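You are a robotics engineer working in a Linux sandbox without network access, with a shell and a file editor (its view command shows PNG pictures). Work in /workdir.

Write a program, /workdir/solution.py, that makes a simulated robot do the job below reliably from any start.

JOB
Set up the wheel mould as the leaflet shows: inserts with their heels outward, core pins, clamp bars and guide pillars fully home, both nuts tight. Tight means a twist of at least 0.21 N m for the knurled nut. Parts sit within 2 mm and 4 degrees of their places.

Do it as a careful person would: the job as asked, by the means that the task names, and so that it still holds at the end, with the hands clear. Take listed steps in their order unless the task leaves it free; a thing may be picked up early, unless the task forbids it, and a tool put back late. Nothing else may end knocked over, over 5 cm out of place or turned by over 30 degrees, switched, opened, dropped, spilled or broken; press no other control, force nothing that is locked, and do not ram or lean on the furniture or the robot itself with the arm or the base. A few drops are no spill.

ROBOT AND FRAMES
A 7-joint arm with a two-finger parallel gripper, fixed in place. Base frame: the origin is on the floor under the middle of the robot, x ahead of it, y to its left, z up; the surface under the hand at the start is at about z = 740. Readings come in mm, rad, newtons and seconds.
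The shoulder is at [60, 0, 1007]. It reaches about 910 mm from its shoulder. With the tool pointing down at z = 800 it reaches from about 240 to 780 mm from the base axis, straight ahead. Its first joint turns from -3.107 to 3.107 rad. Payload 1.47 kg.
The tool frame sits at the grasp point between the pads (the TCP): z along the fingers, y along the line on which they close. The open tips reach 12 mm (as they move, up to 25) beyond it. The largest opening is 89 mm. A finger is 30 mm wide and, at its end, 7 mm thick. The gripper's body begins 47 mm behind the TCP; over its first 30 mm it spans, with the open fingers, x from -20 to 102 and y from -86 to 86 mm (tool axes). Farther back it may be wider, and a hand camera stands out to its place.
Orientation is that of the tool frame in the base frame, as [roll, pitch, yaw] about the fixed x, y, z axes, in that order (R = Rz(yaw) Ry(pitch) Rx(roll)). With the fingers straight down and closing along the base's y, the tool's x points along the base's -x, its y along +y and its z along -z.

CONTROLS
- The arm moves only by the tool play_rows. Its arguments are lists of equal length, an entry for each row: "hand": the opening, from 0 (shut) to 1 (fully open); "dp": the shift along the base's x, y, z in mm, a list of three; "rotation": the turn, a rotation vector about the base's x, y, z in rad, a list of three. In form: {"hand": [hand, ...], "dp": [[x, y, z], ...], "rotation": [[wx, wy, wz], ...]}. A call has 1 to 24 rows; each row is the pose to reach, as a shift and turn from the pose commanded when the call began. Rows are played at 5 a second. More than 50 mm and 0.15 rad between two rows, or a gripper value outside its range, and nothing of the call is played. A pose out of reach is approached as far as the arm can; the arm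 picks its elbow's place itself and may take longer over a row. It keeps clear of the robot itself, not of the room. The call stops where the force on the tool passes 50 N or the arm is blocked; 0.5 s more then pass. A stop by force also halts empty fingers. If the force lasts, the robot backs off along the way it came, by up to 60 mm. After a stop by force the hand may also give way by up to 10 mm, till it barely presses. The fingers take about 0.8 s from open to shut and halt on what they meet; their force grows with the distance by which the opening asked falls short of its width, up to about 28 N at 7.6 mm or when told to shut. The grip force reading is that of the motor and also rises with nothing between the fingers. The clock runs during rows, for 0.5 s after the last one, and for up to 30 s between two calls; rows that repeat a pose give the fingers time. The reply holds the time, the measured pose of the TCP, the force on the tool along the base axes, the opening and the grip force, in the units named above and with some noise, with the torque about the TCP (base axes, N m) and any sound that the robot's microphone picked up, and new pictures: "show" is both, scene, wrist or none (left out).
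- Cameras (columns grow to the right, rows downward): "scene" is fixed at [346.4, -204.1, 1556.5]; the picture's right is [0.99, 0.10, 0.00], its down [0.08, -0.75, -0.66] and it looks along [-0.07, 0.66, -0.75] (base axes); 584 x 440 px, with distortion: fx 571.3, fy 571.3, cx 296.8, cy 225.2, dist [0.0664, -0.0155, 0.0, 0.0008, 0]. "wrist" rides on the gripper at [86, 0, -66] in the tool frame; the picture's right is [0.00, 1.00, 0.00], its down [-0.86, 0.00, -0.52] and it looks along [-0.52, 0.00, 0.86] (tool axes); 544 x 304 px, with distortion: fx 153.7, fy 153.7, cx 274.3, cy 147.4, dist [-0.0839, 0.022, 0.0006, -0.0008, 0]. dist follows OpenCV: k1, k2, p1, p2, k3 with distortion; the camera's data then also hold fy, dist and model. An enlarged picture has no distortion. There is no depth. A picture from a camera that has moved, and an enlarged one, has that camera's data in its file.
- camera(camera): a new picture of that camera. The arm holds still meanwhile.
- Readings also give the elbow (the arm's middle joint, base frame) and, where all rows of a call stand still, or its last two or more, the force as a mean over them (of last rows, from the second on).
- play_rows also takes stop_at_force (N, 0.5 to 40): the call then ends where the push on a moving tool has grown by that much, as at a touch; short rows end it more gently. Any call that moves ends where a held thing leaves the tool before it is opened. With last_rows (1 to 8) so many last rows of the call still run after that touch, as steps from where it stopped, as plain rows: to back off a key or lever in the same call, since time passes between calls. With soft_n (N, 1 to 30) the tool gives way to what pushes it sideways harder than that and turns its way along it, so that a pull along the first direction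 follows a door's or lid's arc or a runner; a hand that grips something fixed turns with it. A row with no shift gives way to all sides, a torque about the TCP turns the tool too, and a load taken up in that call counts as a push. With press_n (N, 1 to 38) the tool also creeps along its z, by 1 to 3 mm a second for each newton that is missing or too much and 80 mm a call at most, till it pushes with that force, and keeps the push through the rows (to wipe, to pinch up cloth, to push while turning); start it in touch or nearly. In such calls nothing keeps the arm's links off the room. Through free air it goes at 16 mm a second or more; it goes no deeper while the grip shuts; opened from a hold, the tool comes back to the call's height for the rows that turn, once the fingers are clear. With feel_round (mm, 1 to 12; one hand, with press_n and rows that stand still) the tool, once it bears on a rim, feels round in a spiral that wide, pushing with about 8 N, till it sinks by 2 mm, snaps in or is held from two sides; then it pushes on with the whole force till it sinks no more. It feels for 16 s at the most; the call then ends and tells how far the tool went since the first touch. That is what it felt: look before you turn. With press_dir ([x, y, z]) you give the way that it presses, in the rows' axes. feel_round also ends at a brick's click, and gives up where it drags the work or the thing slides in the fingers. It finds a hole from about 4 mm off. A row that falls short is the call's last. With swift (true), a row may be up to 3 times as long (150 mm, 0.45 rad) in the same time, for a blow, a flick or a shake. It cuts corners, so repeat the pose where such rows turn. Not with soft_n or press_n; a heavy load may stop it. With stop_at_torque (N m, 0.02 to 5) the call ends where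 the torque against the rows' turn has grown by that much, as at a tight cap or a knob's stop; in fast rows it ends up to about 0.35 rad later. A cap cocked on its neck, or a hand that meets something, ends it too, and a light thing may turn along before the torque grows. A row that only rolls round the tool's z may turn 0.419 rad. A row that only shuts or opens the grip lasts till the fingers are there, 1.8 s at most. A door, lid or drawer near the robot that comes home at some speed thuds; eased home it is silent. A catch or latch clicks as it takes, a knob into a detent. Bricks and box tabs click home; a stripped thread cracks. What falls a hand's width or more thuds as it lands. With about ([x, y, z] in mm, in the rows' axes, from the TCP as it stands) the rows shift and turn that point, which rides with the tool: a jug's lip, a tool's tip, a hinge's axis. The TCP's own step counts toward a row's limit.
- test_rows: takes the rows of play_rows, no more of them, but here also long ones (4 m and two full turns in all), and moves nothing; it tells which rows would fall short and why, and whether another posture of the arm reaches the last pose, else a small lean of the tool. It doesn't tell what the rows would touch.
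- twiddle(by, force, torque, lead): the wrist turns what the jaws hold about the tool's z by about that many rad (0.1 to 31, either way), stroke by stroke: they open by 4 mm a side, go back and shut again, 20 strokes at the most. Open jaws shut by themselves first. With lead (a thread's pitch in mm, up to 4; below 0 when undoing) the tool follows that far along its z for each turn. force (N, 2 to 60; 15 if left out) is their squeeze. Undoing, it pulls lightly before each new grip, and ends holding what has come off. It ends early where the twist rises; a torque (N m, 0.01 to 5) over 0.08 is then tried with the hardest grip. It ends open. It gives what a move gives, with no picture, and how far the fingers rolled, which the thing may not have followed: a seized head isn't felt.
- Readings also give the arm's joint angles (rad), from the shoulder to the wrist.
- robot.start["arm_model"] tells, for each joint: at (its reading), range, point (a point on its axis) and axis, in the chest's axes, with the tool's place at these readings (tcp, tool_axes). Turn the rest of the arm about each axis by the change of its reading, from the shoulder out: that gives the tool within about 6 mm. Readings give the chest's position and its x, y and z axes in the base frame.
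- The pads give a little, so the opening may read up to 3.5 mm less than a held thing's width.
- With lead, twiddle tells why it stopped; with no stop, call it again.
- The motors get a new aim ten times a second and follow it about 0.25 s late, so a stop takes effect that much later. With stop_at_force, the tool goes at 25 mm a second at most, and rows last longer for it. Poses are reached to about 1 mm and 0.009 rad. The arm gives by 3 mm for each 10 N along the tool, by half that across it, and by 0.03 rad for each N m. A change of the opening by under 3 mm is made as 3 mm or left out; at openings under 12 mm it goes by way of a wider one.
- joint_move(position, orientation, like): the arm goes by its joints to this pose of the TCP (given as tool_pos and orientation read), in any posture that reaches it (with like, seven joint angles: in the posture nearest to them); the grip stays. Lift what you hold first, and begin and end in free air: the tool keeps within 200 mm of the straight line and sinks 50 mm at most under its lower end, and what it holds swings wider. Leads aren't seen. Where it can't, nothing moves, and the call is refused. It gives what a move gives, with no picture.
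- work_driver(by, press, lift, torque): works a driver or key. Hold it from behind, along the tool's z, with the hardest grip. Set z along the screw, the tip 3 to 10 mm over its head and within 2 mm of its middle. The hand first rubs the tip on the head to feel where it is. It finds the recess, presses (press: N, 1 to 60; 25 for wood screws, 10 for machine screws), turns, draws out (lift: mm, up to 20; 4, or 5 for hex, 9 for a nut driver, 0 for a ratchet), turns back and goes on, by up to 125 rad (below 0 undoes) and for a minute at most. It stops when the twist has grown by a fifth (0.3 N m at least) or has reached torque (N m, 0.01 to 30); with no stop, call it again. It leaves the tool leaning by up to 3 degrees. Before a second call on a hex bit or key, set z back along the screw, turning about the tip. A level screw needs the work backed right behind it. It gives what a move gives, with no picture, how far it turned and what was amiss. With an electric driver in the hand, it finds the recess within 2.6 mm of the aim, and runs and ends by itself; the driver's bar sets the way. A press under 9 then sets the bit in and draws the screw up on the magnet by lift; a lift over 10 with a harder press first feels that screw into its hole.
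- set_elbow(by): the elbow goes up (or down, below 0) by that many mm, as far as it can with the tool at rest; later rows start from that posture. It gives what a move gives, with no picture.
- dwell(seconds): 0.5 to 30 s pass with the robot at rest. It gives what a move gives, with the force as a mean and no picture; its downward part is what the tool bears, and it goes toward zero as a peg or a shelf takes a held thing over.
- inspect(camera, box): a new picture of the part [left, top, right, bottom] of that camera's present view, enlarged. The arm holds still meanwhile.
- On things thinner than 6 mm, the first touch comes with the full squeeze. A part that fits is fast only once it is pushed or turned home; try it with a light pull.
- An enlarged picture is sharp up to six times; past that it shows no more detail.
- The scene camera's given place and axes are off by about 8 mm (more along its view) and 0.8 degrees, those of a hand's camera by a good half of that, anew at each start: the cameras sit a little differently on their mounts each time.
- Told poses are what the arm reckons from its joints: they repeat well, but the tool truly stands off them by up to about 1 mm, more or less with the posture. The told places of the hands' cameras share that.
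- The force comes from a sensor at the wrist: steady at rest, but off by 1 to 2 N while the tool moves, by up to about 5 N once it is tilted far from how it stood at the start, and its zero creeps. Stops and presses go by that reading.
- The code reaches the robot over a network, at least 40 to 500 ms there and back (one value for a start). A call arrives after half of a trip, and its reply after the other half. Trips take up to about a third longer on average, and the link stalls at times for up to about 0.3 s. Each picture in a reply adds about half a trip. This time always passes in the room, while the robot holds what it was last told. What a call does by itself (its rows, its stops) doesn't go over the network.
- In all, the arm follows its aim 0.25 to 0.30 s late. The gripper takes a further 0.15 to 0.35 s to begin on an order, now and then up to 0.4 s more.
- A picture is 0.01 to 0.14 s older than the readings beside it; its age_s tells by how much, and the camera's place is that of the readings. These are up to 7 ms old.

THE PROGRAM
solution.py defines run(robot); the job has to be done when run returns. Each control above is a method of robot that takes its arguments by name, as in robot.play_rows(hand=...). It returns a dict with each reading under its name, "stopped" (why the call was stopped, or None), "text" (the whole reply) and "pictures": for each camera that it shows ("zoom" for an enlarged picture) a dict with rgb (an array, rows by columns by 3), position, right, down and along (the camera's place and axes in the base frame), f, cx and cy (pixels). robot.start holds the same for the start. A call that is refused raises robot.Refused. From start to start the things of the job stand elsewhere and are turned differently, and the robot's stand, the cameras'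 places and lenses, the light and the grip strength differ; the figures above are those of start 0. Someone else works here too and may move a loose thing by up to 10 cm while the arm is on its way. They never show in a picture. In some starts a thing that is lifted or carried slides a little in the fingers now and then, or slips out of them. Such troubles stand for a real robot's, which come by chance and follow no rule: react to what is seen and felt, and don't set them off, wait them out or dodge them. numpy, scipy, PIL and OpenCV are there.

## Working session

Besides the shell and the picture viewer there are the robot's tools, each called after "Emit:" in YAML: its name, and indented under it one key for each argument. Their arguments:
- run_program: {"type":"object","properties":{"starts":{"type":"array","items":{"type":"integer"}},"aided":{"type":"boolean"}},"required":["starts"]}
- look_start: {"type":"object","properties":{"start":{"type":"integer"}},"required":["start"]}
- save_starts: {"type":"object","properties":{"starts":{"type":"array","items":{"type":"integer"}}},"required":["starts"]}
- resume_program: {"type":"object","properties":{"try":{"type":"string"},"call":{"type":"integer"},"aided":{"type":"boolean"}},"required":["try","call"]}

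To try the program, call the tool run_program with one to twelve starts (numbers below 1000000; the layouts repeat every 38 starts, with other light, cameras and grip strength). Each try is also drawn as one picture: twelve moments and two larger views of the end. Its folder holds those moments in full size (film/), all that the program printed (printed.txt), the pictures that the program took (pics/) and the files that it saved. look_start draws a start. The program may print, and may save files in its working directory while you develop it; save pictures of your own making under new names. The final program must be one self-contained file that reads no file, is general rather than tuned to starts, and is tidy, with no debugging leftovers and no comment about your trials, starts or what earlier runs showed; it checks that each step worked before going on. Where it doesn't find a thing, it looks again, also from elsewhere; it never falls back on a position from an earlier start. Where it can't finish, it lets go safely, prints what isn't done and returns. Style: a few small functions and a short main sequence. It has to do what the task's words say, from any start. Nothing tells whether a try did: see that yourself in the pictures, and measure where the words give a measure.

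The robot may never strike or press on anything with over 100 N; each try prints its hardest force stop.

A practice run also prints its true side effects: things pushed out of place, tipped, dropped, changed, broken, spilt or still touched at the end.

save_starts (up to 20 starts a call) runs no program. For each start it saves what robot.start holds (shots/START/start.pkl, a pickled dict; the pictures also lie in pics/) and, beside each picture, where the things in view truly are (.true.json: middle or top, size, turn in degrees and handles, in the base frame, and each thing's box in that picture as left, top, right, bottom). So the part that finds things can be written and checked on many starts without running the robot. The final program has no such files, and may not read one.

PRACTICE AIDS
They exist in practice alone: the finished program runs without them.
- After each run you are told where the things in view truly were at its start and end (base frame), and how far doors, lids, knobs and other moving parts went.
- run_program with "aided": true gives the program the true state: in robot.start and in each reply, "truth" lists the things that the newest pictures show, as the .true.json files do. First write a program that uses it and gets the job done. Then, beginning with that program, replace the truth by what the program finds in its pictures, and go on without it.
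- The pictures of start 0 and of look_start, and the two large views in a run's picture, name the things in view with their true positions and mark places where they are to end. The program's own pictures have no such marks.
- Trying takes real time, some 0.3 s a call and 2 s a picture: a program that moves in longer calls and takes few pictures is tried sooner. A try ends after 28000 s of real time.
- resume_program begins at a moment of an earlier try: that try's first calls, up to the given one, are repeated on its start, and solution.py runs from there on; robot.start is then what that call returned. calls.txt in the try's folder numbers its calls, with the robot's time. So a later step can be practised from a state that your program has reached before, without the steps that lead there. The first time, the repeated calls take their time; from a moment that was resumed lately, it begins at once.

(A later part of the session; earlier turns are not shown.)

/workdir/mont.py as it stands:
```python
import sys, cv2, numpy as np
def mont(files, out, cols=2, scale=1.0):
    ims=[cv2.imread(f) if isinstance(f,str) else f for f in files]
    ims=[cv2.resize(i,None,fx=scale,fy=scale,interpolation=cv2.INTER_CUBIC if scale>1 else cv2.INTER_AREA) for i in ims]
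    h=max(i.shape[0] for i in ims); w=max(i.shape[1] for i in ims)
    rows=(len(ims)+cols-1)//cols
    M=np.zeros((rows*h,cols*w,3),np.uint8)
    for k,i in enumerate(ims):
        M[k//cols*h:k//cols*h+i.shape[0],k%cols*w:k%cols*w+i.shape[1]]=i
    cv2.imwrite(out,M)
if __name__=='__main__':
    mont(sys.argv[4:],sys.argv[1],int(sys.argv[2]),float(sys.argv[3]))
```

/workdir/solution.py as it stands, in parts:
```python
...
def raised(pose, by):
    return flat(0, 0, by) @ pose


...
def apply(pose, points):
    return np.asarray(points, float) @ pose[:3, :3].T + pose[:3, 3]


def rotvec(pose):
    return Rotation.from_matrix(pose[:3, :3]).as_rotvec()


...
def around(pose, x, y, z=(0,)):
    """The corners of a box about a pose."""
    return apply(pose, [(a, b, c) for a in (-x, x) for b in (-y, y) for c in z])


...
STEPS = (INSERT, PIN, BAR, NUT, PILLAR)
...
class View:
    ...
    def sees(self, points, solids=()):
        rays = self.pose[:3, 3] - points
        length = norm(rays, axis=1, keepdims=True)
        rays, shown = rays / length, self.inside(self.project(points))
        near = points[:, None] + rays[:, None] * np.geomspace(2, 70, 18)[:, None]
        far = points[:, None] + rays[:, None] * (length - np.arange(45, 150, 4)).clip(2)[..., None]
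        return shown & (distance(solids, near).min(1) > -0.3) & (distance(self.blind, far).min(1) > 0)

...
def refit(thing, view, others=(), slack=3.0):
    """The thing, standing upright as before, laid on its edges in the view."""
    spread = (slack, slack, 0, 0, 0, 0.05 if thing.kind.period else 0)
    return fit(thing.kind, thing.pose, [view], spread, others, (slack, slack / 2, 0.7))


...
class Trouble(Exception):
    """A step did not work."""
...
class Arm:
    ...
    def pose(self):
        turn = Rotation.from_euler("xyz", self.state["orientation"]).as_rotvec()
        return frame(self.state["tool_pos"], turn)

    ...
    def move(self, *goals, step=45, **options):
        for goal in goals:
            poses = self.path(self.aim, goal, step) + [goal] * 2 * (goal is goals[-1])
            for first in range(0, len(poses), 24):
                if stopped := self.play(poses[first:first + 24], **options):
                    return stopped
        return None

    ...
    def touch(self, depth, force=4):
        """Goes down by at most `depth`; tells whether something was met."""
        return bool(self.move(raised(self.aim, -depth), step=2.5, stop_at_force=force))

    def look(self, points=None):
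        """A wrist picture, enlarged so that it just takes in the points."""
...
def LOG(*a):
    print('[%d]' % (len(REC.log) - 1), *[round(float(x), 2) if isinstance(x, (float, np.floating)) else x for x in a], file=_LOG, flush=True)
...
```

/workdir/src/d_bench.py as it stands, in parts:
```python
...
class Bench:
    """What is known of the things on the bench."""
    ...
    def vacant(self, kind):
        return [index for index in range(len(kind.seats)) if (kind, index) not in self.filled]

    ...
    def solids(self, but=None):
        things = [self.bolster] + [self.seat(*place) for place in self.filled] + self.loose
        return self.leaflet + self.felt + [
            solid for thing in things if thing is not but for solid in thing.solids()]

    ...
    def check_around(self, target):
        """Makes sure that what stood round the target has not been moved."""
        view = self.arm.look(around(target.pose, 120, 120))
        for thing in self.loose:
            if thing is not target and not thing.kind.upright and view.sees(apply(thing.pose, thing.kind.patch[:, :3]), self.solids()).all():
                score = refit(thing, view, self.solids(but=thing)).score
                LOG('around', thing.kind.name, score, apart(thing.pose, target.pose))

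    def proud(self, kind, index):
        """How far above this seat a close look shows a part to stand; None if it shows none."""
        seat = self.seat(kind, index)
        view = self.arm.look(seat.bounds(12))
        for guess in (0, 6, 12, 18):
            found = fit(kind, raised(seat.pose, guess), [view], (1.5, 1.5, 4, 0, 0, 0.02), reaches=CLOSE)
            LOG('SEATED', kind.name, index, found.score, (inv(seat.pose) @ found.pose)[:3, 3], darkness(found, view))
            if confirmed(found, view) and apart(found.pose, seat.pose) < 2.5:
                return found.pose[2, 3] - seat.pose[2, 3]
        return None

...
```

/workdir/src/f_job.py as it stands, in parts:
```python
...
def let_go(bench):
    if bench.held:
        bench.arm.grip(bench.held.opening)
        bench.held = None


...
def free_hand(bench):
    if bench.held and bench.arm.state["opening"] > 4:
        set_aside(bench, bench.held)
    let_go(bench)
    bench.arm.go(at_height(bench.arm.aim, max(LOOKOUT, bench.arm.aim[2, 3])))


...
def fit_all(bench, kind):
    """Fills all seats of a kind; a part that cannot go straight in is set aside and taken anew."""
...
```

```bash
cd /workdir; cat src/e_plan.py; cat src/f_job.py; cat dev.py exp.py
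```

```text
# ---------------------------------------------------------------- planning

SLACK = 7.0         # by which the open fingers are wider than the part
RIGHTING = 0.96     # the hand's largest lean at the bench top; the rest of a right angle is its least


@dataclass(eq=False)
class Grasp:
    thing: Thing
    hold: np.ndarray        # the part's pose in the tool's frame
    width: float
    direct: bool            # whether the part can go into its seat, or be stood up, like this
    cost: float             # how much less secure it is than the plain grasp

    @property
    def tool(self):
        return self.thing.pose @ inv(self.hold)

    @property
    def opening(self):
        return self.width + (2 * SLACK if self.thing.kind.upright else SLACK)

    @property
    def hang(self):
        """How far the part, or else the hand, reaches below the TCP."""
        return max(30, self.tool[2, 3] - self.thing.bounds(0)[:, 2].min())

    def room(self, solids, tool=None):
        """How far the open hand stays from the solids."""
        tool = self.tool if tool is None else tool
        near = [solid for solid in solids if distance([solid], tool[:3, 3]) < 190]
        return distance(near, apply(tool, skin(hand_solids(self.opening)))).min()


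def grips(kind):
    """Where the fingers can close on a part: place and heading, width, and the lean that leads straight on."""
    if kind is INSERT:
        return [(flat(0, 0, 0, k * PI / 2), kind.width, None if k % 2 else 0) for k in range(4)]
    if kind is BAR:
        return [(flat(-2.85, 0, 0, turn), kind.width, 0) for turn in (PI / 2, -PI / 2)]
    if not kind.upright:
        return [(flat(0, 0, 0, k * PI / 12), kind.width, 0) for k in range(24)]
    endwise = [(flat(0, y, 0, turn), kind.upright.height, None) for y in (0, 10, -10) for turn in (PI / 2, -PI / 2)]
    if kind.upright is PIN:
        return endwise + [(flat(-5, 0, 0), kind.width, RIGHTING), (flat(-7, 0, 0, PI), kind.width, RIGHTING - PI / 2)]
    return endwise + [(flat(0, 0, 0, turn), kind.width, lean)
                      for turn in (0, PI) for lean in (RIGHTING, RIGHTING - PI / 2)]


def grasps(thing):
    """All ways to take a part from above; a leaning hand reaches farther, or nearer."""
    kind = thing.kind
    for place, width, straight in grips(kind):
        floor = min(kind.height - 2, 10.5 if straight is None else 99)
        for lean in {straight or 0, 0, 0.2, 0.35, 0.5, 0.65, -0.25}:
            depth = min(kind.depth + 8 * abs(lean), floor - (15 - 13 * abs(lean)) * abs(np.sin(lean)))
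            tool = place @ tool_at(0, 0, -depth, 0, lean) @ flat(13 * lean, 0, -tip_length(width))
            cost = 0 if lean == straight else 5 * abs(lean) + 2 * (straight is None)
            if reachable(thing.pose @ tool):
                yield Grasp(thing, inv(tool), width, lean == straight, cost)


def goals(bench, grasp):
    """The vacant seats that the hand can serve with this grasp, with their merits."""
    kind = grasp.thing.kind
    near = bench.leaflet + [solid for thing in bench.loose if thing is not grasp.thing for solid in thing.solids()]
    for index, turn in product(bench.vacant(kind), [0] if kind.period else np.arange(12) * PI / 6):
        seat = kind.seats[index] @ flat(0, 0, 0, turn)
        tool = bench.bolster.pose @ seat @ inv(grasp.hold)
        if reachable(tool) and reachable(at_height(tool, LOOKOUT)):
            yield min(grasp.room(near, tool), 15) - abs(abs(roll_of(tool)) - 1), index, seat


def is_direct(bench, grasp):
    return grasp.direct and (
        grasp.thing.kind not in (INSERT, BAR) or any(goal[0] > 0 for goal in goals(bench, grasp)))


def merit(bench, grasp):
    """A grasp is good if it has room, is secure and leads straight on."""
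    gap = grasp.room(bench.solids(but=grasp.thing))
    return (min(gap, 10) - 10 * (gap < 1.5) + 8 * is_direct(bench, grasp)
            - grasp.cost - 0.5 * abs(roll_of(grasp.tool)))


def best_grasp(bench, things):
    options = [grasp for thing in things for grasp in grasps(thing)]
    if not options:
        raise Trouble(f"the {things[0].kind.name} is out of reach")
    return max(options, key=lambda grasp: merit(bench, grasp))


def clearings(bench):
    """The emptiest spots between the places where things have been seen on the bench."""
    spots = level_grid(bench.bolster.pose[:2, 3], 320, TABLE + 8, 10).reshape(-1, 3)
    reach = norm((spots - SHOULDER)[:, :2], axis=1)
    inland = (bench.area.find_simplex(spots[:, None, :2] + ring(0, 0, 0, 25, 8)[:, :2]) >= 0).all(1)
    spots = spots[inland & (reach > 340) & (reach < 620)]
    free = distance(bench.solids(), spots)
    for _ in range(6):
        spot = spots[free.argmax()]
        free[norm(spots - spot, axis=1) < 70] = 0
        yield spot[:2]


def stand_up(grasp):
    """Renames the grasp of a fallen part: the end toward the hand is to be its top."""
    kind, way = grasp.thing.kind.upright, np.sign(grasp.hold[2, 0])
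    top = frame((-way * kind.height / 2, 0, 0), (0, -way * PI / 2, 0))
    grasp.thing, grasp.hold = Thing(kind, grasp.thing.pose @ top), grasp.hold @ top


def free_place(bench, grasp):
    """A pose on the bench at which the held part can be set down and taken better."""
    kind, solids, places = grasp.thing.kind, bench.solids(), []
    for spot, turn in product(clearings(bench), np.arange(12) * PI / 6):
        there = Thing(kind, flat(*spot, TABLE + kind.height, turn))
        tool = there.pose @ inv(grasp.hold)
        gap = min(grasp.room(solids, tool), distance(solids, skin(there.solids())).min(), 25)
        if gap > 3 and reachable(tool) and abs(roll_of(tool)) < (2.6 if lean_of(tool) < 0.1 else 1.7):
            later = max(merit(bench, again) for again in grasps(there)) if kind.period else 0
            places.append((0.5 * gap + later - abs(roll_of(tool)), there.pose))
    if not places:
        raise Trouble("there is no free place on the bench")
    return max(places, key=lambda place: place[0])[1]


# ---------------------------------------------------------------- handling

def sight(bench, thing):
    """Finds a loose part anew in a close picture."""
    kind, others = thing.kind, bench.solids(but=thing)
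    if kind.upright:
        view = bench.arm.look(thing.bounds(25))
        seen = fallen_in(view, bench.tint, thing.pose[:2, 3], 70, bench.bolster.solids())
        found = min((one for one in seen if one.kind is kind), default=Thing(kind, thing.pose, 0),
                    key=lambda one: apart(one.pose, thing.pose))
    else:
        view = bench.arm.look(thing.bounds(12))
        found = best_twin(thing, view, others)
    LOG('sight', found.score, found.pose[:2, 3] - thing.pose[:2, 3], wrap(yaw_of(found.pose) - yaw_of(thing.pose)))
    if not confirmed(found, view):
        raise Trouble(f"the {kind.name} is not where it was")
    thing.pose = found.pose


def choose(bench, kind):
    """Goes over the part to take next, which may be one that is in the way, and plans its grasp."""
    if not bench.waiting(kind):
        raise Trouble(f"no {kind.name} is to be seen")
    grasp = best_grasp(bench, bench.waiting(kind))
    in_the_way = [thing for thing in bench.loose
                  if thing is not grasp.thing and thing.kind is not HOLDER and grasp.room(thing.solids()) < 1]
    if in_the_way:
        grasp = best_grasp(bench, in_the_way)
    bench.arm.grip(grasp.opening)
    bench.travel(at_height(grasp.tool, LOOKOUT))
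    sight(bench, grasp.thing)
    bench.check_around(grasp.thing)
    return best_grasp(bench, [grasp.thing])


def take(bench, grasp):
    arm, thing = bench.arm, grasp.thing
    arm.grip(grasp.opening)
    bench.travel(raised(grasp.tool, thing.kind.depth + 30))
    if not thing.kind.upright:
        sight(bench, thing)
    if norm(rotvec(inv(arm.aim) @ grasp.tool)) > 0.3:
        raise Trouble(f"the {thing.kind.name} has turned")
    arm.go(raised(grasp.tool, thing.kind.depth + 12))
    arm.move(grasp.tool, step=4, stop_at_force=6)
    if arm.pose[2, 3] > grasp.tool[2, 3] + 2.5:
        bench.felt += moved(raised(arm.pose, -4), hand_solids(grasp.opening)[4::4])
        raise Trouble(f"the fingers met something beside the {thing.kind.name}")
    arm.grip(0)
    if abs(arm.state["opening"] - grasp.width) > 3:
        arm.grip(grasp.opening)
        raise Trouble(f"the fingers missed the {thing.kind.name}")
    centred = grasp.hold[1, 3]
    grasp.hold = inv(arm.pose) @ thing.pose
    grasp.hold[1, 3] = centred
    bench.loose.remove(thing)
    bench.held, bench.felt = grasp, []


def check_hold(bench, grasp):
    """Measures how the part lies in the fingers, as it may have slid; tells whether that worked."""
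    arm, kind = bench.arm, grasp.thing.kind
    held = Thing(kind, arm.pose @ grasp.hold)
    view = arm.look(held.bounds(12))
    for slid in (0, 5, 10):
        found = fit(kind, raised(held.pose, -slid), [view], (3, 3, 3, 0.05, 0.05, 0.03), reaches=CLOSE)
        hold = inv(arm.pose) @ found.pose
        LOG('hand', kind.name, found.score, hold[:3, 3] - grasp.hold[:3, 3], np.degrees(rotvec(hold @ inv(grasp.hold))), arm.state['opening'])
        if found.score > 0.7 and confirmed(found, view) and abs(arm.state["opening"] - grasp.width) < 3:
            if norm(rotvec(hold @ inv(grasp.hold))) < 0.03:
                hold[:3, :3] = grasp.hold[:3, :3]
            grasp.hold = hold
            return True
    return False


def let_go(bench):
    if bench.held:
        bench.arm.grip(bench.held.opening)
        bench.held = None


def set_aside(bench, grasp):
    """Puts the held part on a free spot of the bench; a fallen one is stood up if the grasp allows."""
    arm, kind = bench.arm, grasp.thing.kind
    if kind.upright and grasp.direct:
        stand_up(grasp)
    grasp.thing.pose = free_place(bench, grasp)
    LOG('aside', (inv(bench.bolster.pose) @ grasp.thing.pose)[:2, 3], roll_of(grasp.tool), lean_of(grasp.tool))
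    bench.travel(raised(grasp.tool, 30), grasp.hang)
    if not kind.upright:
        check_hold(bench, grasp)
    arm.go(raised(grasp.tool, 14))
    met = arm.touch(22, force=5)
    LOG('set', met, arm.pose[2, 3] - grasp.tool[2, 3])
    if not met or arm.pose[2, 3] > grasp.tool[2, 3] + 10:
        bench.felt += grasp.thing.solids()
        raise Trouble(f"the {kind.name} does not meet the bench where it should")
    arm.go(arm.pose)
    let_go(bench)
    bench.loose.append(grasp.thing)
    arm.go(at_height(arm.aim, CLEAR + 40))


def lower(bench, grasp, goal):
    """Lowers the held part to the goal, feeling for the way where it bears on a rim."""
    arm, tool = bench.arm, goal @ inv(grasp.hold)

    def left():
        return (arm.pose @ grasp.hold)[2, 3] - goal[2, 3]

    for force in (6, 10, 10, 10, 10):
        met = arm.move(raised(tool, -1.5), step=2, stop_at_force=force)
        LOG('down', bool(met), (inv(tool) @ arm.pose)[:3, 3] * (1, 1, -1))
        if left() > 2 and not check_hold(bench, grasp):
            break
        if left() <= 2:
            return
        arm.play([arm.aim] * 4, press_n=12, feel_round=3)
        LOG('feel', (arm.state['stopped'] or '')[16:60], (inv(tool) @ arm.pose)[:3, 3] * (1, 1, -1), arm.state['contact_force'])
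        arm.move(arm.pose)
        tool = raised(arm.pose, -left())
    raise Trouble(f"the {grasp.thing.kind.name} does not go in")


def tighten(arm, seat):
    """Runs the nut between the fingers down its stud until the twist is well above the one asked."""
    def twiddle(by, torque):
        arm.state = arm.robot.twiddle(by=by, force=20, torque=torque, lead=1.25)
        arm.aim, arm.opening = arm.pose, arm.state["opening"]
        LOG('twiddle', arm.state['stopped'], arm.state['fingers rolled'], arm.pose[:3, 3] - seat[:3, 3])
        return "torque asked" in (arm.state["stopped"] or "")

    lowest = seat[2, 3] + tip_length(NUT.width) - NUT.depth + 2
    for _ in range(5):
        if twiddle(31, 0.25) and (twiddle(1, 0.31) or twiddle(1, 0.25)):
            return
        arm.go(tool_at(*seat[:2, 3], max(arm.aim[2, 3], lowest), yaw_of(arm.aim) + PI))
    raise Trouble("the nut does not get tight")


def press_home(bench, kind, top):
    """Pushes on a part's top with shut fingers."""
    arm = bench.arm
    x, y, z = apply(top, (0, 25 * (kind is BAR), 0))
    arm.grip(0)
    arm.go(tool_at(x, y, z + tip_length(0) + 22, yaw_of(arm.aim) + PI))
    arm.touch(30, force=20)
    arm.go(at_height(arm.aim, z + tip_length(0) + 40))
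    arm.grip(kind.width + SLACK)


def finish(bench, kind, index):
    """Gets the part that stands in its seat between the fingers fully home, and checks that it is."""
    arm, seat = bench.arm, bench.seat(kind, index).pose
    if kind is NUT:
        tighten(arm, seat)
    arm.go(raised(arm.aim, 45))
    proud = bench.proud(kind, index)
    if proud is not None and proud > 3.5 and kind is not NUT:
        press_home(bench, kind, seat)
        proud = bench.proud(kind, index)
    if proud is None or proud > 4:
        raise Trouble(f"the {kind.name} is not home")
    bench.filled.append((kind, index))


def install(bench, grasp):
    arm, kind = bench.arm, grasp.thing.kind
    _, index, seat = max(goals(bench, grasp), key=lambda goal: goal[0])

    def tool(height):
        return raised(bench.bolster.pose @ seat @ inv(grasp.hold), height)

    def line_up():
        if not check_hold(bench, grasp):
            raise Trouble(f"the {kind.name} has slipped")
        bench.check_bolster(moved(arm.pose @ grasp.hold, kind.solids))

    bench.travel(at_height(tool(0), CLEAR + grasp.hang), grasp.hang)
    line_up()
    arm.go(at_height(tool(0), arm.aim[2, 3]), tool(kind.entry + 10))
    line_up()
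    arm.close_in(tool(kind.entry + 2))
    LOG('over', (inv(tool(kind.entry + 2)) @ arm.pose)[:3, 3] * (1, 1, -1), np.degrees(rotvec(inv(tool(0)) @ arm.pose)))
    lower(bench, grasp, raised(bench.bolster.pose @ seat, 8 if kind in (BAR, NUT) else 0))
    if kind is not NUT:
        let_go(bench)
    bench.held = None
    finish(bench, kind, index)


def free_hand(bench):
    if bench.held and bench.arm.state["opening"] > 4:
        set_aside(bench, bench.held)
    let_go(bench)
    bench.arm.go(at_height(bench.arm.aim, max(LOOKOUT, bench.arm.aim[2, 3])))


def recover(bench, kind):
    """Sets down what is held and looks over the bench anew; a missing part may be in a seat."""
    free_hand(bench)
    bench.arm.grip(FULL_OPENING)
    bench.survey()
    for index in bench.vacant(kind):
        if len(bench.waiting(kind)) < len(bench.vacant(kind)):
            x, y, z = bench.seat(kind, index).pose[:3, 3]
            tool = tool_at(x, y, z + 60, bearing(bench.bolster.pose))
            bench.arm.grip(kind.width + SLACK)
            bench.travel(tool)
            if (proud := bench.proud(kind, index)) is not None:
                if kind is NUT:
                    bench.arm.touch(60 - proud - tip_length(kind.width) + kind.depth - 1.5)
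                finish(bench, kind, index)


def fit_all(bench, kind):
    """Fills all seats of a kind; a part that cannot go straight in is set aside and taken anew."""
    trouble = None
    for _ in range(2 * len(kind.seats) + 12):
        try:
            if trouble:
                recover(bench, kind)
                trouble = None
            elif bench.vacant(kind):
                grasp = choose(bench, kind)
                straight = grasp.thing.kind is kind and is_direct(bench, grasp)
                LOG('GRASP', grasp.thing.kind.name, merit(bench, grasp), straight, grasp.thing.pose[:2, 3], roll_of(grasp.tool), lean_of(grasp.tool), grasp.room(bench.solids(but=grasp.thing)))
                take(bench, grasp)
                (install if straight else set_aside)(bench, grasp)
        except (Trouble, bench.arm.robot.Refused) as error:
            trouble = error
            LOG('TROUBLE', error, bench.arm.state['opening'])
    if bench.vacant(kind):
        raise Trouble(trouble or f"no way was found to fit the {kind.name}")


def run(robot):
    arm, bench = Arm(robot), None
    try:
        bench = Bench(arm)
        LOG(bench.bolster.score, bench.bolster.pose[:2, 3], arm.mount[:3, 3], rotvec(arm.mount) * 1000)
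        for kind in STEPS:
            fit_all(bench, kind)
        print("The wheel mould is set up.")
    except (Trouble, robot.Refused) as trouble:
        missing = [f"{len(bench.vacant(kind) if bench else kind.seats)} x {kind.name}" for kind in STEPS]
        print(f"Stopped, as {trouble}. Not fitted: {', '.join(missing)}.")
    if bench:
        free_hand(bench)


import pickle as _pk, time as _time, traceback as _tb
np.set_printoptions(precision=2, suppress=True, linewidth=200)
_LOG = open('log.txt', 'w')
def LOG(*a):
    print('[%d]' % (len(REC.log) - 1), *[round(float(x), 2) if isinstance(x, (float, np.floating)) else x for x in a], file=_LOG, flush=True)
class _Rec:
    def __init__(s, r): s._r = r; s.log = [('start', {}, r.start)]; s.start = r.start; s.Refused = r.Refused
    def __getattr__(s, n):
        def f(**k):
            o = getattr(s._r, n)(**k); s.log.append((n, k, o))
            if o.get('stopped') and 'stop_at_force' not in k: LOG('STOP', n, o['stopped'])
            if o.get('sound'): LOG('SOUND', o['sound'])
            return o
        return f
_run = run
def run(robot):
    global REC
    REC = _Rec(robot); t0 = _time.time()
    try: _run(REC)
    except Exception: LOG(_tb.format_exc()); print(_tb.format_exc()[-90:])
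    finally:
        import cv2
        for n, k, o in REC.log:
            for p in o.get('pictures', {}).values(): p['rgb'] = cv2.imencode('.png', p['rgb'])[1]
        _pk.dump(REC.log, open('log.pkl', 'wb')); print('real', round(_time.time() - t0), 'calls', len(REC.log))

_take = take
DROPS = {PIN: [25, 30], PILLAR: [0]}
def take(bench, grasp):
    _take(bench, grasp)
    arm, kind = bench.arm, grasp.thing.kind
    if DROPS.get(kind):
        h = DROPS[kind].pop()
        arm.go(raised(arm.aim, h or 12))
        arm.go(arm.aim @ frame(turn=(0, 0.1 if h else 0.3, 0)))
        arm.grip(45); arm.go(raised(arm.aim, 50)); arm.grip(0)
        raise Trouble('deliberate drop')
```

```bash
cd /workdir && python3 - <<'EOF'
import re
p='src/d_bench.py'; s=open(p).read()
old=s[s.index("        view = self.arm.look(around(target.pose, 120, 120))"):s.index("    def proud(self")]
new='''        view = self.arm.look(around(target.pose, 120, 120))
        for thing in self.loose:
            if thing is not target and not thing.kind.upright:
                shown = view.sees(apply(thing.pose, thing.kind.patch[:, :3]), self.solids()).all()
                if shown and refit(thing, view, self.solids(but=thing)).score < 0.2:
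                    raise Trouble(f"a {thing.kind.name} has been moved")

'''
s=s.replace(old,new); open(p,'w').write(s)
p='src/f_job.py'; s=open(p).read()
old=s[s.index("def run(robot):"):]
new='''def withdraw(bench):
    """Leaves the hand empty and clear; what finds no free place is let go where it first touches."""
    try:
        free_hand(bench)
    except (Trouble, bench.arm.robot.Refused):
        if bench.held:
            bench.arm.touch(200, force=5)
            let_go(bench)
        bench.arm.move(raised(bench.arm.aim, 80))


def run(robot):
    bench = None
    try:
        bench = Bench(Arm(robot))
        LOG(bench.bolster.score, bench.bolster.pose[:2, 3], bench.arm.mount[:3, 3], rotvec(bench.arm.mount) * 1000)
        for kind in STEPS:
            fit_all(bench, kind)
        print("The wheel mould is set up.")
    except (Trouble, robot.Refused) as trouble:
        missing = {kind.name: len(bench.vacant(kind) if bench else kind.seats) for kind in STEPS}
        print(f"Stopped, as {trouble}. Not fitted:",
              ", ".join(f"{count} x {name}" for name, count in missing.items() if count))
    if bench:
        withdraw(bench)
'''
s=s.replace(old,new); open(p,'w').write(s)
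EOF
sh b.sh && cat exp.py >> solution.py; cat s.sh st.py c.py; grep -n "around" runs/015_start*/log.txt | awk '{print $(NF-1)}' | sort -n | head -12
```

```text
1290 solution.py
for d in runs/$1_start*; do echo "== $d"; grep -E "TROUBLE|STOP|SOUND|aside|set |feel|Trouble|Error" $d/log.txt | grep -v -E "twiddle the twist at|it sank and" | cut -c1-170; done
import sys,glob,re,numpy as np,collections
np.set_printoptions(precision=2,suppress=True,linewidth=200)
D=collections.defaultdict(list)
for f in sorted(g for a in sys.argv[1:] for g in glob.glob(f'runs/{a}_start*/log.txt')):
    kind=''
    for l in open(f):
        m=re.match(r'\[\d+\] (\w+) (.*)',l)
        if not m: continue
        key,rest=m.groups(); nums=[float(x) for x in re.findall(r'-?\d+\.?\d*(?:e-?\d+)?',rest)]
        if key=='GRASP': kind=re.match(r'[a-z ]+',rest).group().strip(); D[key,kind].append([nums[0],nums[-1]])
        if key in('hand','sight','bolster','over','SEATED'): D[key,kind].append(nums)
        if key=='down': D[key,kind].append([('True' in rest)*1.]+nums)
for k in sorted(D):
    a=np.array(D[k]); print(k,len(a),'\n   med',np.median(a,0),'min',a.min(0),'max',a.max(0))
from util import *
L=load(sys.argv[1])
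for i in range(int(sys.argv[2]),int(sys.argv[3])+1):
    n,k,o=L[i]
    if 'tool_pos' in o: print(i,n[:4],len(k.get('dp',[])),np.array(k.get('dp',[0])[-1]).round(1),o['tool_pos'],'F',o['contact_force'],o['opening'],np.array(o['joint angles']),o['elbow'][2],(o['stopped'] or '')[:70],[x for x in o if x not in L[3][2] and x not in('mean force','stopped')])
0.38
0.38
0.5
0.55
0.57
0.6
0.68
0.7
0.72
0.75
0.75
0.75
```

Emit:
run_program:
  starts: [12,16,17,18]

```text
start 12: the program ran to its end; ended at 1565 s after 731 calls; force stops 0; side effects: none; picture: runs/016_start12/film.png
truly, at the start (base frame, mm): cavity insert middle [77.0, 597.0, 753.0], turned 12.0 degrees; core pin middle [470.0, 250.0, 755.0], turned 30.0 degrees; cavity insert middle [174.0, 692.0, 753.0], turned 62.0 degrees; core pin middle [432.0, 418.0, 755.0], turned -120.0 degrees; cavity insert middle [157.0, 552.0, 753.0], turned -133.0 degrees; core pin middle [324.0, 296.0, 755.0], turned -161.0 degrees; cavity insert middle [128.0, 757.0, 753.0], turned 4.0 degrees; core pin middle [255.0, 298.0, 755.0], turned -158.0 degrees; clamp bar middle [185.0, 338.0, 746.0], turned 163.0 degrees; guide pillar middle [138.0, 380.0, 775.0], turned -31.0 degrees; clamp bar middle [297.0, 190.0, 746.0], turned -111.0 degrees; guide pillar middle [15.0, 576.0, 775.0], turned -41.0 degrees; knurled nut middle [390.0, 153.0, 747.0], turned -93.0 degrees; knurled nut middle [540.0, 426.0, 747.0], turned 164.0 degrees; core pin holder middle [456.0, 336.0, 750.0], turned -45.0 degrees; mould bolster middle [288.0, 458.0, 767.0], turned -45.0 degrees
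truly, at the end (base frame, mm): cavity insert middle [243.0, 454.0, 767.0], turned 135.0 degrees; core pin middle [245.0, 453.0, 775.0], turned 8.0 degrees; cavity insert middle [322.0, 451.0, 767.0], turned -45.0 degrees; core pin middle [320.0, 454.0, 775.0], turned -75.0 degrees; cavity insert middle [284.0, 413.0, 767.0], turned -45.0 degrees; core pin middle [282.0, 416.0, 775.0], turned -86.0 degrees; cavity insert middle [282.0, 492.0, 767.0], turned 135.0 degrees; core pin middle [284.0, 490.0, 775.0], turned 157.0 degrees; clamp bar middle [242.0, 493.0, 774.0], turned 135.0 degrees; guide pillar middle [191.0, 482.0, 779.0], turned -143.0 degrees; clamp bar middle [323.0, 412.0, 774.0], turned -45.0 degrees; guide pillar middle [374.0, 424.0, 779.0], turned -26.0 degrees; knurled nut middle [240.0, 495.0, 787.0], turned -131.0 degrees; knurled nut middle [325.0, 410.0, 787.0], turned 93.0 degrees; mould bolster middle [288.0, 458.0, 767.0], turned -45.0 degrees; core pin holder middle [456.0, 336.0, 750.0], turned -45.0 degrees
The wheel mould is set up.
real 1010 calls 732

start 16: the program ran to its end; ended at 1689 s after 721 calls; force stops 0; side effects: none; picture: runs/016_start16/film.png
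truly, at the start (base frame, mm): cavity insert middle [106.0, 447.0, 753.0], turned 100.0 degrees; core pin middle [418.0, 577.0, 755.0], turned -83.0 degrees; cavity insert middle [235.0, 365.0, 753.0], turned -161.0 degrees; core pin middle [319.0, 322.0, 755.0], turned -94.0 degrees; cavity insert middle [193.0, 587.0, 753.0], turned -179.0 degrees; core pin middle [501.0, 330.0, 755.0], turned -104.0 degrees; cavity insert middle [335.0, 632.0, 753.0], turned 110.0 degrees; core pin middle [445.0, 159.0, 755.0], turned 98.0 degrees; clamp bar middle [72.0, 532.0, 746.0], turned -51.0 degrees; guide pillar middle [224.0, 517.0, 775.0], turned -44.0 degrees; clamp bar middle [531.0, 177.0, 746.0], turned 103.0 degrees; guide pillar middle [175.0, 401.0, 775.0], turned -6.0 degrees; knurled nut middle [295.0, 255.0, 747.0], turned 126.0 degrees; knurled nut middle [607.0, 377.0, 747.0], turned 91.0 degrees; mould bolster middle [394.0, 422.0, 767.0], turned -45.0 degrees; core pin holder middle [562.0, 301.0, 750.0], turned -45.0 degrees
truly, at the end (base frame, mm): cavity insert middle [349.0, 419.0, 767.0], turned 135.0 degrees; core pin middle [426.0, 418.0, 775.0], turned 19.0 degrees; cavity insert middle [390.0, 378.0, 767.0], turned -45.0 degrees; core pin middle [388.0, 380.0, 775.0], turned 162.0 degrees; cavity insert middle [428.0, 416.0, 767.0], turned -45.0 degrees; core pin middle [390.0, 455.0, 775.0], turned -59.0 degrees; cavity insert middle [388.0, 457.0, 767.0], turned 135.0 degrees; core pin middle [352.0, 417.0, 775.0], turned 82.0 degrees; clamp bar middle [429.0, 377.0, 774.0], turned -45.0 degrees; guide pillar middle [297.0, 446.0, 779.0], turned 1.0 degrees; clamp bar middle [348.0, 458.0, 774.0], turned 135.0 degrees; guide pillar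 middle [480.0, 388.0, 779.0], turned -165.0 degrees; knurled nut middle [346.0, 460.0, 787.0], turned 56.0 degrees; knurled nut middle [431.0, 375.0, 787.0], turned 81.0 degrees; mould bolster middle [394.0, 422.0, 767.0], turned -45.0 degrees; core pin holder middle [562.0, 301.0, 750.0], turned -45.0 degrees
The wheel mould is set up.
real 1028 calls 722

start 17: the program ran to its end; ended at 1063 s after 545 calls; force stops 0; side effects: none; picture: runs/016_start17/film.png
truly, at the start (base frame, mm): cavity insert middle [19.0, 628.0, 753.0], turned -61.0 degrees; core pin middle [291.0, 722.0, 755.0], turned 61.0 degrees; cavity insert middle [206.0, 707.0, 753.0], turned 67.0 degrees; core pin middle [375.0, 397.0, 755.0], turned -35.0 degrees; cavity insert middle [97.0, 491.0, 753.0], turned -27.0 degrees; core pin middle [321.0, 435.0, 755.0], turned -121.0 degrees; cavity insert middle [160.0, 798.0, 753.0], turned 63.0 degrees; core pin middle [406.0, 382.0, 755.0], turned -126.0 degrees; clamp bar middle [159.0, 581.0, 746.0], turned 134.0 degrees; guide pillar middle [190.0, 553.0, 775.0], turned -29.0 degrees; clamp bar middle [268.0, 380.0, 746.0], turned 157.0 degrees; guide pillar middle [55.0, 703.0, 775.0], turned -34.0 degrees; knurled nut middle [535.0, 377.0, 747.0], turned -55.0 degrees; knurled nut middle [482.0, 342.0, 747.0], turned -89.0 degrees; mould bolster middle [323.0, 564.0, 767.0], turned -45.0 degrees; core pin holder middle [491.0, 442.0, 750.0], turned -45.0 degrees
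truly, at the end (base frame, mm): cavity insert middle [319.0, 519.0, 767.0], turned -45.0 degrees; core pin middle [291.0, 722.0, 755.0], turned 61.0 degrees; cavity insert middle [278.0, 560.0, 767.0], turned 135.0 degrees; core pin middle [355.0, 560.0, 775.0], turned 40.0 degrees; cavity insert middle [358.0, 558.0, 767.0], turned -45.0 degrees; core pin middle [317.0, 521.0, 775.0], turned -46.0 degrees; cavity insert middle [316.0, 598.0, 767.0], turned 135.0 degrees; core pin middle [45.0, 579.0, 755.0], turned 169.0 degrees; clamp bar middle [159.0, 581.0, 746.0], turned 134.0 degrees; guide pillar middle [190.0, 553.0, 775.0], turned -29.0 degrees; clamp bar middle [268.0, 380.0, 746.0], turned 157.0 degrees; guide pillar middle [55.0, 703.0, 775.0], turned -34.0 degrees; knurled nut middle [535.0, 377.0, 747.0], turned -55.0 degrees; knurled nut middle [482.0, 342.0, 747.0], turned -89.0 degrees; mould bolster middle [323.0, 564.0, 767.0], turned -45.0 degrees; shipping label middle [14.0, 940.0, 815.0], turned -45.0 degrees
Stopped, as no way was found to fit the core pin. Not fitted: 2 x core pin, 2 x clamp bar, 2 x knurled nut, 2 x guide pillar
real 746 calls 546

start 18: the program ran to its end; ended at 960 s after 495 calls; force stops 0; side effects: none; picture: runs/016_start18/film.png
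truly, at the start (base frame, mm): cavity insert middle [226.0, 763.0, 753.0], turned 52.0 degrees; core pin middle [465.0, 296.0, 755.0], turned 118.0 degrees; cavity insert middle [201.0, 560.0, 753.0], turned 17.0 degrees; core pin middle [427.0, 172.0, 755.0], turned -73.0 degrees; cavity insert middle [225.0, 391.0, 753.0], turned -89.0 degrees; core pin middle [393.0, 305.0, 755.0], turned 81.0 degrees; cavity insert middle [99.0, 464.0, 753.0], turned 19.0 degrees; core pin middle [327.0, 273.0, 755.0], turned 128.0 degrees; clamp bar middle [145.0, 636.0, 746.0], turned -50.0 degrees; guide pillar middle [162.0, 408.0, 775.0], turned -7.0 degrees; clamp bar middle [258.0, 326.0, 746.0], turned 121.0 degrees; guide pillar middle [139.0, 571.0, 775.0], turned -50.0 degrees; knurled nut middle [497.0, 221.0, 747.0], turned 66.0 degrees; knurled nut middle [438.0, 240.0, 747.0], turned 83.0 degrees; mould bolster middle [359.0, 458.0, 767.0], turned -45.0 degrees
truly, at the end (base frame, mm): cavity insert middle [393.0, 452.0, 767.0], turned -45.0 degrees; core pin middle [353.0, 416.0, 775.0], turned -167.0 degrees; cavity insert middle [314.0, 454.0, 767.0], turned 135.0 degrees; core pin middle [391.0, 454.0, 775.0], turned 2.0 degrees; cavity insert middle [355.0, 413.0, 767.0], turned -45.0 degrees; core pin middle [354.0, 490.0, 775.0], turned 35.0 degrees; cavity insert middle [352.0, 492.0, 767.0], turned 135.0 degrees; core pin middle [133.0, 530.0, 755.0], turned -85.0 degrees; clamp bar middle [145.0, 636.0, 746.0], turned -50.0 degrees; guide pillar middle [162.0, 408.0, 775.0], turned -7.0 degrees; clamp bar middle [258.0, 326.0, 746.0], turned 121.0 degrees; guide pillar middle [139.0, 571.0, 775.0], turned -50.0 degrees; knurled nut middle [497.0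, 221.0, 747.0], turned 66.0 degrees; knurled nut middle [438.0, 240.0, 747.0], turned 83.0 degrees; shipping label middle [49.0, 834.0, 815.0], turned -45.0 degrees; mould bolster middle [359.0, 458.0, 767.0], turned -45.0 degrees
Stopped, as no way was found to fit the core pin. Not fitted: 1 x core pin, 2 x clamp bar, 2 x knurled nut, 2 x guide pillar
real 693 calls 496
```

```bash
cd /workdir && for s in 17 18; do echo == $s; grep -E "GRASP|TROUB|survey|aside|set |sight|joint_move|elbow" runs/016_start$s/log.txt | sed -n '14,200p' | cut -c1-150; done
```

```text
== 17
[121] sight 0.9 [0.1  0.33] 0.0
[122] GRASP insert 17.99 True [ 67.64 619.05] 0.02 0.0 16.68
[126] sight 0.75 [-0.07 -0.62] -0.01
[149] sight 0.9 [ 0.7  -0.34] -0.0
[150] GRASP insert 7.33 False [158.69 795.74] -0.35 0.5 21.52
[154] sight 0.0 [0. 0.] -1.57
[154] TROUBLE the insert is not where it was 42.8
[158] TROUBLE the arm fell short of its aim 88.8
[162] TROUBLE the arm fell short of its aim 88.8
[181] survey 12 ['bar0.85', 'pin0.80', 'nut0.77', 'nut0.68']
[184] sight 0.96 [0.43 0.76] -0.0
[185] GRASP insert 7.93 False [ 75.11 766.58] -0.63 0.35 14.6
[189] sight 0.98 [-0.52 -0.21] 0.0
[192] aside [-226.5  -141.06] -0.0 0.35
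[198] set True 0.86
[204] sight 0.92 [-0.09 -0.25] -0.01
[205] GRASP insert 18.0 True [ 57.89 618.21] -0.01 0.0 16.68
[209] sight 0.83 [ 0.08 -0.3 ] 0.0
[233] elbow -0.61
[234] sight 1.0 [-0.5   0.22] 0.0
[235] GRASP core pin 17.45 True [404.99 382.07] -1.1 0.0 11.75
[237] elbow -0.61
[240] sight 1.0 [-0.23 -0.11] 0.0
[248] TROUBLE deliberate drop 0.0
[252] elbow -0.66
[258] elbow -0.61
[260] elbow -0.61
[262] elbow -0.71
[264] elbow -0.71
[273] survey 11 ['der0.91', 'nut0.89', 'bar0.88', 'nut0.74']
[276] elbow -0.73
[277] sight 0.9 [-0.21  0.  ] 0.0
[278] TROUBLE a knurled nut has been moved 20.4
[281] elbow -0.73
[283] elbow -0.1
[299] survey 11 ['nut0.89', 'bar0.87', 'nut0.87', 'bar0.84']
[302] sight 0.82 [-0.26 -0.34] -0.03
[303] GRASP fallen core pin 5.04 False [406.71 404.41] 0.71 0.0 5.4
[309] aside [ -14.41 -155.54] 1.32 0.0
[314] set True 0.2
[320] sight 0.77 [ 1.15 -0.3 ] 0.02
[321] GRASP fallen core pin 17.33 False [198.69 458.06] 1.33 0.61 13.76
[327] aside [-226.52 -141.03] -1.09 0.96
[333] set True -0.01
[339] sight 0.93 [-0.28  0.14] 0.0
[340] GRASP core pin 18.0 True [ 57.26 618.5 ] -0.0 0.0 23.37
[344] sight 1.0 [ 0.08 -0.23] 0.0
[352] TROUBLE deliberate drop 0.0
[373] survey 11 ['nut0.82', 'pin0.77', 'nut0.75', 'pin0.71']
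[376] sight 0.2 [-2.23  2.17] 0.0
[376] TROUBLE the core pin is not where it was 20.8
[395] survey 11 ['bar0.90', 'pin0.90', 'nut0.72', 'pin0.70']
[398] sight 0.9 [-0.48 -0.06] 0.0
[399] GRASP core pin 17.94 True [374.43 397.06] -0.12 0.0 31.31
[403] sight 0.97 [-0.33  0.11] 0.0
[425] sight 1.0 [-0.53 -0.04] 0.0
[426] GRASP core pin 16.02 True [320.56 435.02] -0.25 0.0 8.14
[430] sight 1.0 [-0.26 -0.37] 0.0
[452] sight 0.0 [0. 0.] 0.0
[452] TROUBLE the core pin is not where it was 20.8
[458] elbow -0.44
[472] survey 9 ['nut0.86', 'pin0.82', 'bar0.80', 'pin0.64']
[475] sight 0.0 [0. 0.] 0.0
[475] TROUBLE the core pin is not where it was 20.8
[495] survey 9 ['pin0.81', 'nut0.78', 'nut0.67', 'pin0.65']
[498] sight 0.3 [-2.3   1.28] 0.0
[498] TROUBLE the core pin is not where it was 21.2
[506] elbow -0.62
[508] elbow -0.62
[510] elbow -0.72
[512] elbow -0.72
[521] survey 9 ['nut0.88', 'pin0.83', 'nut0.75', 'pin0.68']
[524] sight 0.0 [0. 0.] 0.0
[524] TROUBLE the core pin is not where it was 20.8
[528] elbow -0.35
[544] survey 9 ['nut0.87', 'nut0.85', 'bar0.84', 'pin0.69']
== 18
[132] aside [-183.82   14.49] -0.77 0.35
[138] set True 0.1
[144] sight 0.97 [0.22 0.24] 0.01
[145] GRASP insert 17.62 True [233.57 592.82] -0.76 0.0 31.15
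[149] sight 0.98 [-0.2  -0.49] -0.0
[172] elbow -0.63
[173] sight 1.0 [-0.09 -1.39] 0.0
[174] GRASP core pin 17.99 True [326.52 272.85] -0.01 0.0 45.82
[176] elbow -0.63
[178] elbow -0.65
[180] sight 1.0 [-0.39 -0.34] 0.0
[188] TROUBLE deliberate drop 0.0
[199] elbow -0.61
[201] elbow -0.61
[204] elbow -0.93
[206] elbow -0.27
[212] survey 11 ['nut0.98', 'nut0.94', 'lar0.85', 'bar0.85']
[216] sight 0.82 [ 0.45 -2.7 ] 0.13
[217] GRASP fallen core pin 10.4 False [341.9  284.22] -0.23 0.61 2.51
[223] aside [-177.07 -133.96] -1.47 0.96
[228] set True -0.69
[234] sight 0.9 [0.67 0.68] 0.0
[235] GRASP core pin 17.94 True [133.35 484.19] -0.11 0.0 23.37
[239] sight 0.97 [-0.22 -0.32] 0.0
[247] TROUBLE deliberate drop 0.0
[267] survey 11 ['pin0.94', 'nut0.94', 'bar0.87', 'pin0.72']
[270] sight 0.9 [-0.52 -0.1 ] 0.0
[271] GRASP core pin 17.98 True [392.51 305.03] 0.04 0.0 10.41
[275] sight 0.97 [-0.46  0.07] 0.0
[297] sight 0.42 [-1.13 -0.69] 0.0
[297] TROUBLE the core pin is not where it was 20.7
[316] survey 10 ['lar0.90', 'pin0.90', 'bar0.88', 'pin0.68']
[319] sight 0.9 [-0.04 -0.96] 0.0
[320] GRASP core pin 17.96 True [426.82 171.75] 0.09 0.0 32.54
[324] sight 1.0 [-0.24 -0.38] 0.0
[346] sight 0.9 [-0.75 -0.26] 0.0
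[347] GRASP core pin 17.95 True [464.93 296.42] -0.11 0.0 16.89
[351] sight 1.0 [-0.41 -0.5 ] 0.0
[373] sight 0.42 [0.02 1.81] 0.0
[373] TROUBLE the core pin is not where it was 20.7
[383] elbow -0.73
[385] elbow -0.73
[388] elbow -0.97
[390] elbow -0.64
[396] survey 8 ['nut0.95', 'lar0.88', 'bar0.85', 'pin0.84']
[399] sight 0.45 [0.81 1.52] 0.0
[399] TROUBLE the core pin is not where it was 21.1
[405] elbow -0.42
[419] survey 8 ['lar0.94', 'nut0.94', 'bar0.89', 'pin0.65']
[422] sight 0.2 [0.17 0.54] 0.0
[422] TROUBLE the core pin is not where it was 21.1
[432] elbow -0.67
[434] elbow -0.67
[443] survey 8 ['nut0.94', 'bar0.87', 'lar0.76', 'pin0.76']
[446] sight 0.25 [0.2 0.3] 0.0
[446] TROUBLE the core pin is not where it was 21.1
[454] elbow -0.78
[456] elbow -0.78
[458] elbow -0.77
[460] elbow -0.77
[463] elbow -0.96
[465] elbow -0.58
[471] survey 8 ['bar0.95', 'pin0.88', 'lar0.88', 'bar0.85']
[474] sight 0.42 [0.52 1.14] 0.0
[474] TROUBLE the core pin is not where it was 21.1
[480] elbow -0.13
[494] survey 8 ['lar0.94', 'nut0.92', 'bar0.90', 'pin0.71']
```

```bash
cd /workdir && cat util.py; head -20 runs/016_start17/log.txt | cut -c1-170; python3 c.py 016_start17 150 164; ls runs/016_start17 runs/016_start17/film
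```

```text
import pickle,json,time,glob,sys
from mont import mont
exec(''.join(open(f).read() for f in sorted(glob.glob('src/[a-e]_*.py'))))
np.set_printoptions(precision=2,suppress=True,linewidth=200)
NAMES={'cavity insert':INSERT,'core pin':PIN,'clamp bar':BAR,'guide pillar':PILLAR,'knurled nut':NUT,'core pin holder':HOLDER}
def truth(s):
    t=json.load(open(f'shots/{s%38}/pics/000_scene.true.json'))['things']; o=[]
    for x in t:
        k=NAMES.get(x['name'])
        if k:
            p=flat(*x['centre'][:2],x['foot_top_z'][1],np.radians(x['yaw']))@flat({INSERT:-3,BAR:2.85}.get(k,0),0,0); o.append(Thing(k,p))
    return o
def pose_of(st): return frame(st['tool_pos'],Rotation.from_euler('xyz',st['orientation']).as_rotvec())
def load(run):
    L=pickle.load(open(f'runs/{run}/log.pkl','rb'))
    for n,k,o in L:
        for p in o.get('pictures',{}).values():
            if p['rgb'].ndim<3: p['rgb']=cv2.imdecode(p['rgb'],1)
    return L
def views_of(run,mount=np.eye(4)):
    L=load(run); V=[]
    for i,(n,k,o) in enumerate(L):
        if 'tool_pos' in o: st=o
        if n in('camera','inspect'):
            v=View(list(o['pictures'].values())[0],mount,moved(pose_of(st),hand_solids(st['opening'])[4:])); v.call=i; v.st=st; v.n=n; V.append(v)
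    return V
def show(v,things=(),k=1.5):
    im=cv2.resize(v.rgb[...,::-1],None,fx=k,fy=k,interpolation=cv2.INTER_CUBIC)
    for t in things:
        P=apply(t.pose,t.kind.edges[:,:3]); P=P if t.kind.upright else P[v.sees(P,t.solids())]
        for u in v.project(P): cv2.circle(im,tuple(np.round(((u+.5)*k-.5)*8).astype(int).tolist()),6,(0,0,255),-1,cv2.LINE_AA,3)
    return im

import re
def mount_of(run):
    l0=[l for l in open(f'runs/{run}/log.txt') if re.match(r'\[\d+\] 0\.\d',l)][0]
    n=[float(x) for x in re.findall(r'-?\d+\.?\d*',l0)]
    return frame(n[4:7],np.array(n[7:10])/1000),n[2:4]
def crop(v,t,things,r=22,k=7):
    u=v.project(t.pose[:3,3]); im=show(v,things,k); im=cv2.copyMakeBorder(im,r*k,r*k,r*k,r*k,cv2.BORDER_CONSTANT)
    x,y=(u*k).astype(int); return im[y:y+2*r*k,x:x+2*r*k]
[13] elbow -0.52
[38] survey 15 ['bar0.87', 'pin0.85', 'nut0.77', 'nut0.70']
[38] 0.88 [317.44 559.08] [-2.95  0.81  2.06] [2.17 4.69 2.82]
[41] sight 0.96 [0.24 0.11] 0.0
[42] GRASP insert 17.78 True [ 16.94 630.81] 0.44 0.0 14.31
[46] sight 0.87 [ 0.14 -0.74] -0.0
[52] hand insert 0.95 [ 0.73 -0.26 -0.21] [-0.   -0.28 -0.22] 36.0
[53] bolster 0.75 [ 0.24 -0.18]
[56] hand insert 0.9 [-0.22  0.26 -0.04] [-0.14 -0.3  -0.18] 36.0
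[57] bolster 0.72 [0.23 0.  ]
[61] over [0.63 0.02 0.05] [ 0.06 -0.11  0.14]
[62] down True [ 0.56  0.11 12.35]
[63] hand insert 0.89 [-0.24  0.15 -0.24] [-0.11 -0.17 -0.17] 36.0
[64] STOP play_rows stopped in row 4: it sank and bears again, or is held from two sides; the commanded pose is now the measured one
[64] feel : it sank and bears again, or is held from t [-0.22  0.16  0.05] [-1.0, 0.5, -1.9]
[66] down False [ 0.   -0.    0.28]
[69] SEATED insert 2 0.86 [ 0.97  0.35 -1.14] 0.72
[73] sight 0.95 [ 0.94 -1.08] 0.0
[74] GRASP insert 17.41 True [ 93.77 493.14] 1.18 0.0 26.32
[78] sight 0.95 [ 0.25 -0.78] -0.0
151 play 2 [0. 0. 0.] [156.2, 790.9, 899.7] F [-0.4, -1.0, -0.7] 42.8 [ 1.69  1.   -0.4   0.95  0.2   0.77  0.33] 1124.0  []
152 play 4 [  0.2  -0.3 -50.8] [155.9, 790.1, 849.2] F [-0.3, -0.9, -0.8] 42.8 [ 1.7   1.05 -0.39  1.02  0.19  0.65  0.34] 1111.0  []
153 play 3 [  0.1   0.2 -33.2] [156.0, 791.3, 816.5] F [-0.2, -0.9, -0.5] 42.8 [ 1.69  1.1  -0.38  1.01  0.19  0.6   0.35] 1095.1  []
155 play 5 [ 0.   0.  83.9] [155.8, 790.3, 900.4] F [-0.5, -0.6, -0.6] 42.8 [ 1.69  0.99 -0.38  0.97  0.16  0.75  0.34] 1127.2  []
156 play 2 [0. 0. 0.] [155.7, 790.4, 900.1] F [-0.6, -1.0, -0.4] 88.8 [ 1.69  0.99 -0.39  0.97  0.16  0.75  0.35] 1127.2  []
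157 play 24 [-144.7 -137.4   67.1] [103.7, 740.1, 923.9] F [0.3, 0.2, -0.8] 88.8 [ 1.71  1.17 -0.46  0.45  0.14  1.42  1.11] 1079.1  ['out of reach, approached as far as the arm can']
158 play 16 [-92.6 -86.9  43.3] [99.2, 734.2, 925.0] F [0.0, 0.3, -0.8] 88.8 [ 1.7   1.19 -0.45  0.39  0.14  1.48  1.17] 1071.1  ['out of reach, approached as far as the arm can']
159 play 3 [0. 0. 0.] [99.2, 734.1, 925.2] F [0.1, 0.2, -0.8] 88.8 [ 1.7   1.19 -0.45  0.39  0.14  1.48  1.17] 1071.9  []
160 play 2 [0. 0. 0.] [99.2, 734.1, 925.1] F [0.0, 0.2, -0.8] 88.8 [ 1.7   1.19 -0.45  0.39  0.14  1.48  1.17] 1071.9  []
161 play 16 [ 32.1 -86.7  52.1] [102.4, 722.3, 930.9] F [0.1, 0.3, -0.8] 88.8 [ 1.69  1.17 -0.45  0.41  0.15  1.52  1.28] 1079.0  ['out of reach, approached as far as the arm can']
162 play 14 [ 28.9 -74.8  46.3] [106.1, 711.0, 936.3] F [0.5, 0.5, -0.6] 88.8 [ 1.67  1.14 -0.4   0.41  0.13  1.57  1.4 ] 1084.9  ['out of reach, approached as far as the arm can']
163 play 3 [0. 0. 0.] [106.3, 710.8, 936.0] F [0.5, 0.6, -0.7] 88.8 [ 1.67  1.14 -0.4   0.41  0.13  1.57  1.39] 1084.9  []
164 play 2 [0. 0. 0.] [106.3, 710.8, 936.0] F [0.3, 0.4, -0.7] 88.8 [ 1.67  1.14 -0.4   0.41  0.13  1.57  1.39] 1084.9  []
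runs/016_start17:
calls.txt
film
film.png
log.pkl
log.txt
pics
printed.txt
solution.py

runs/016_start17/film:
00_0s.png
01_36s.png
02_89s.png
03_128s.png
04_165s.png
05_226s.png
06_307s.png
07_429s.png
08_561s.png
09_785s.png
10_939s.png
11_1063s.png
```

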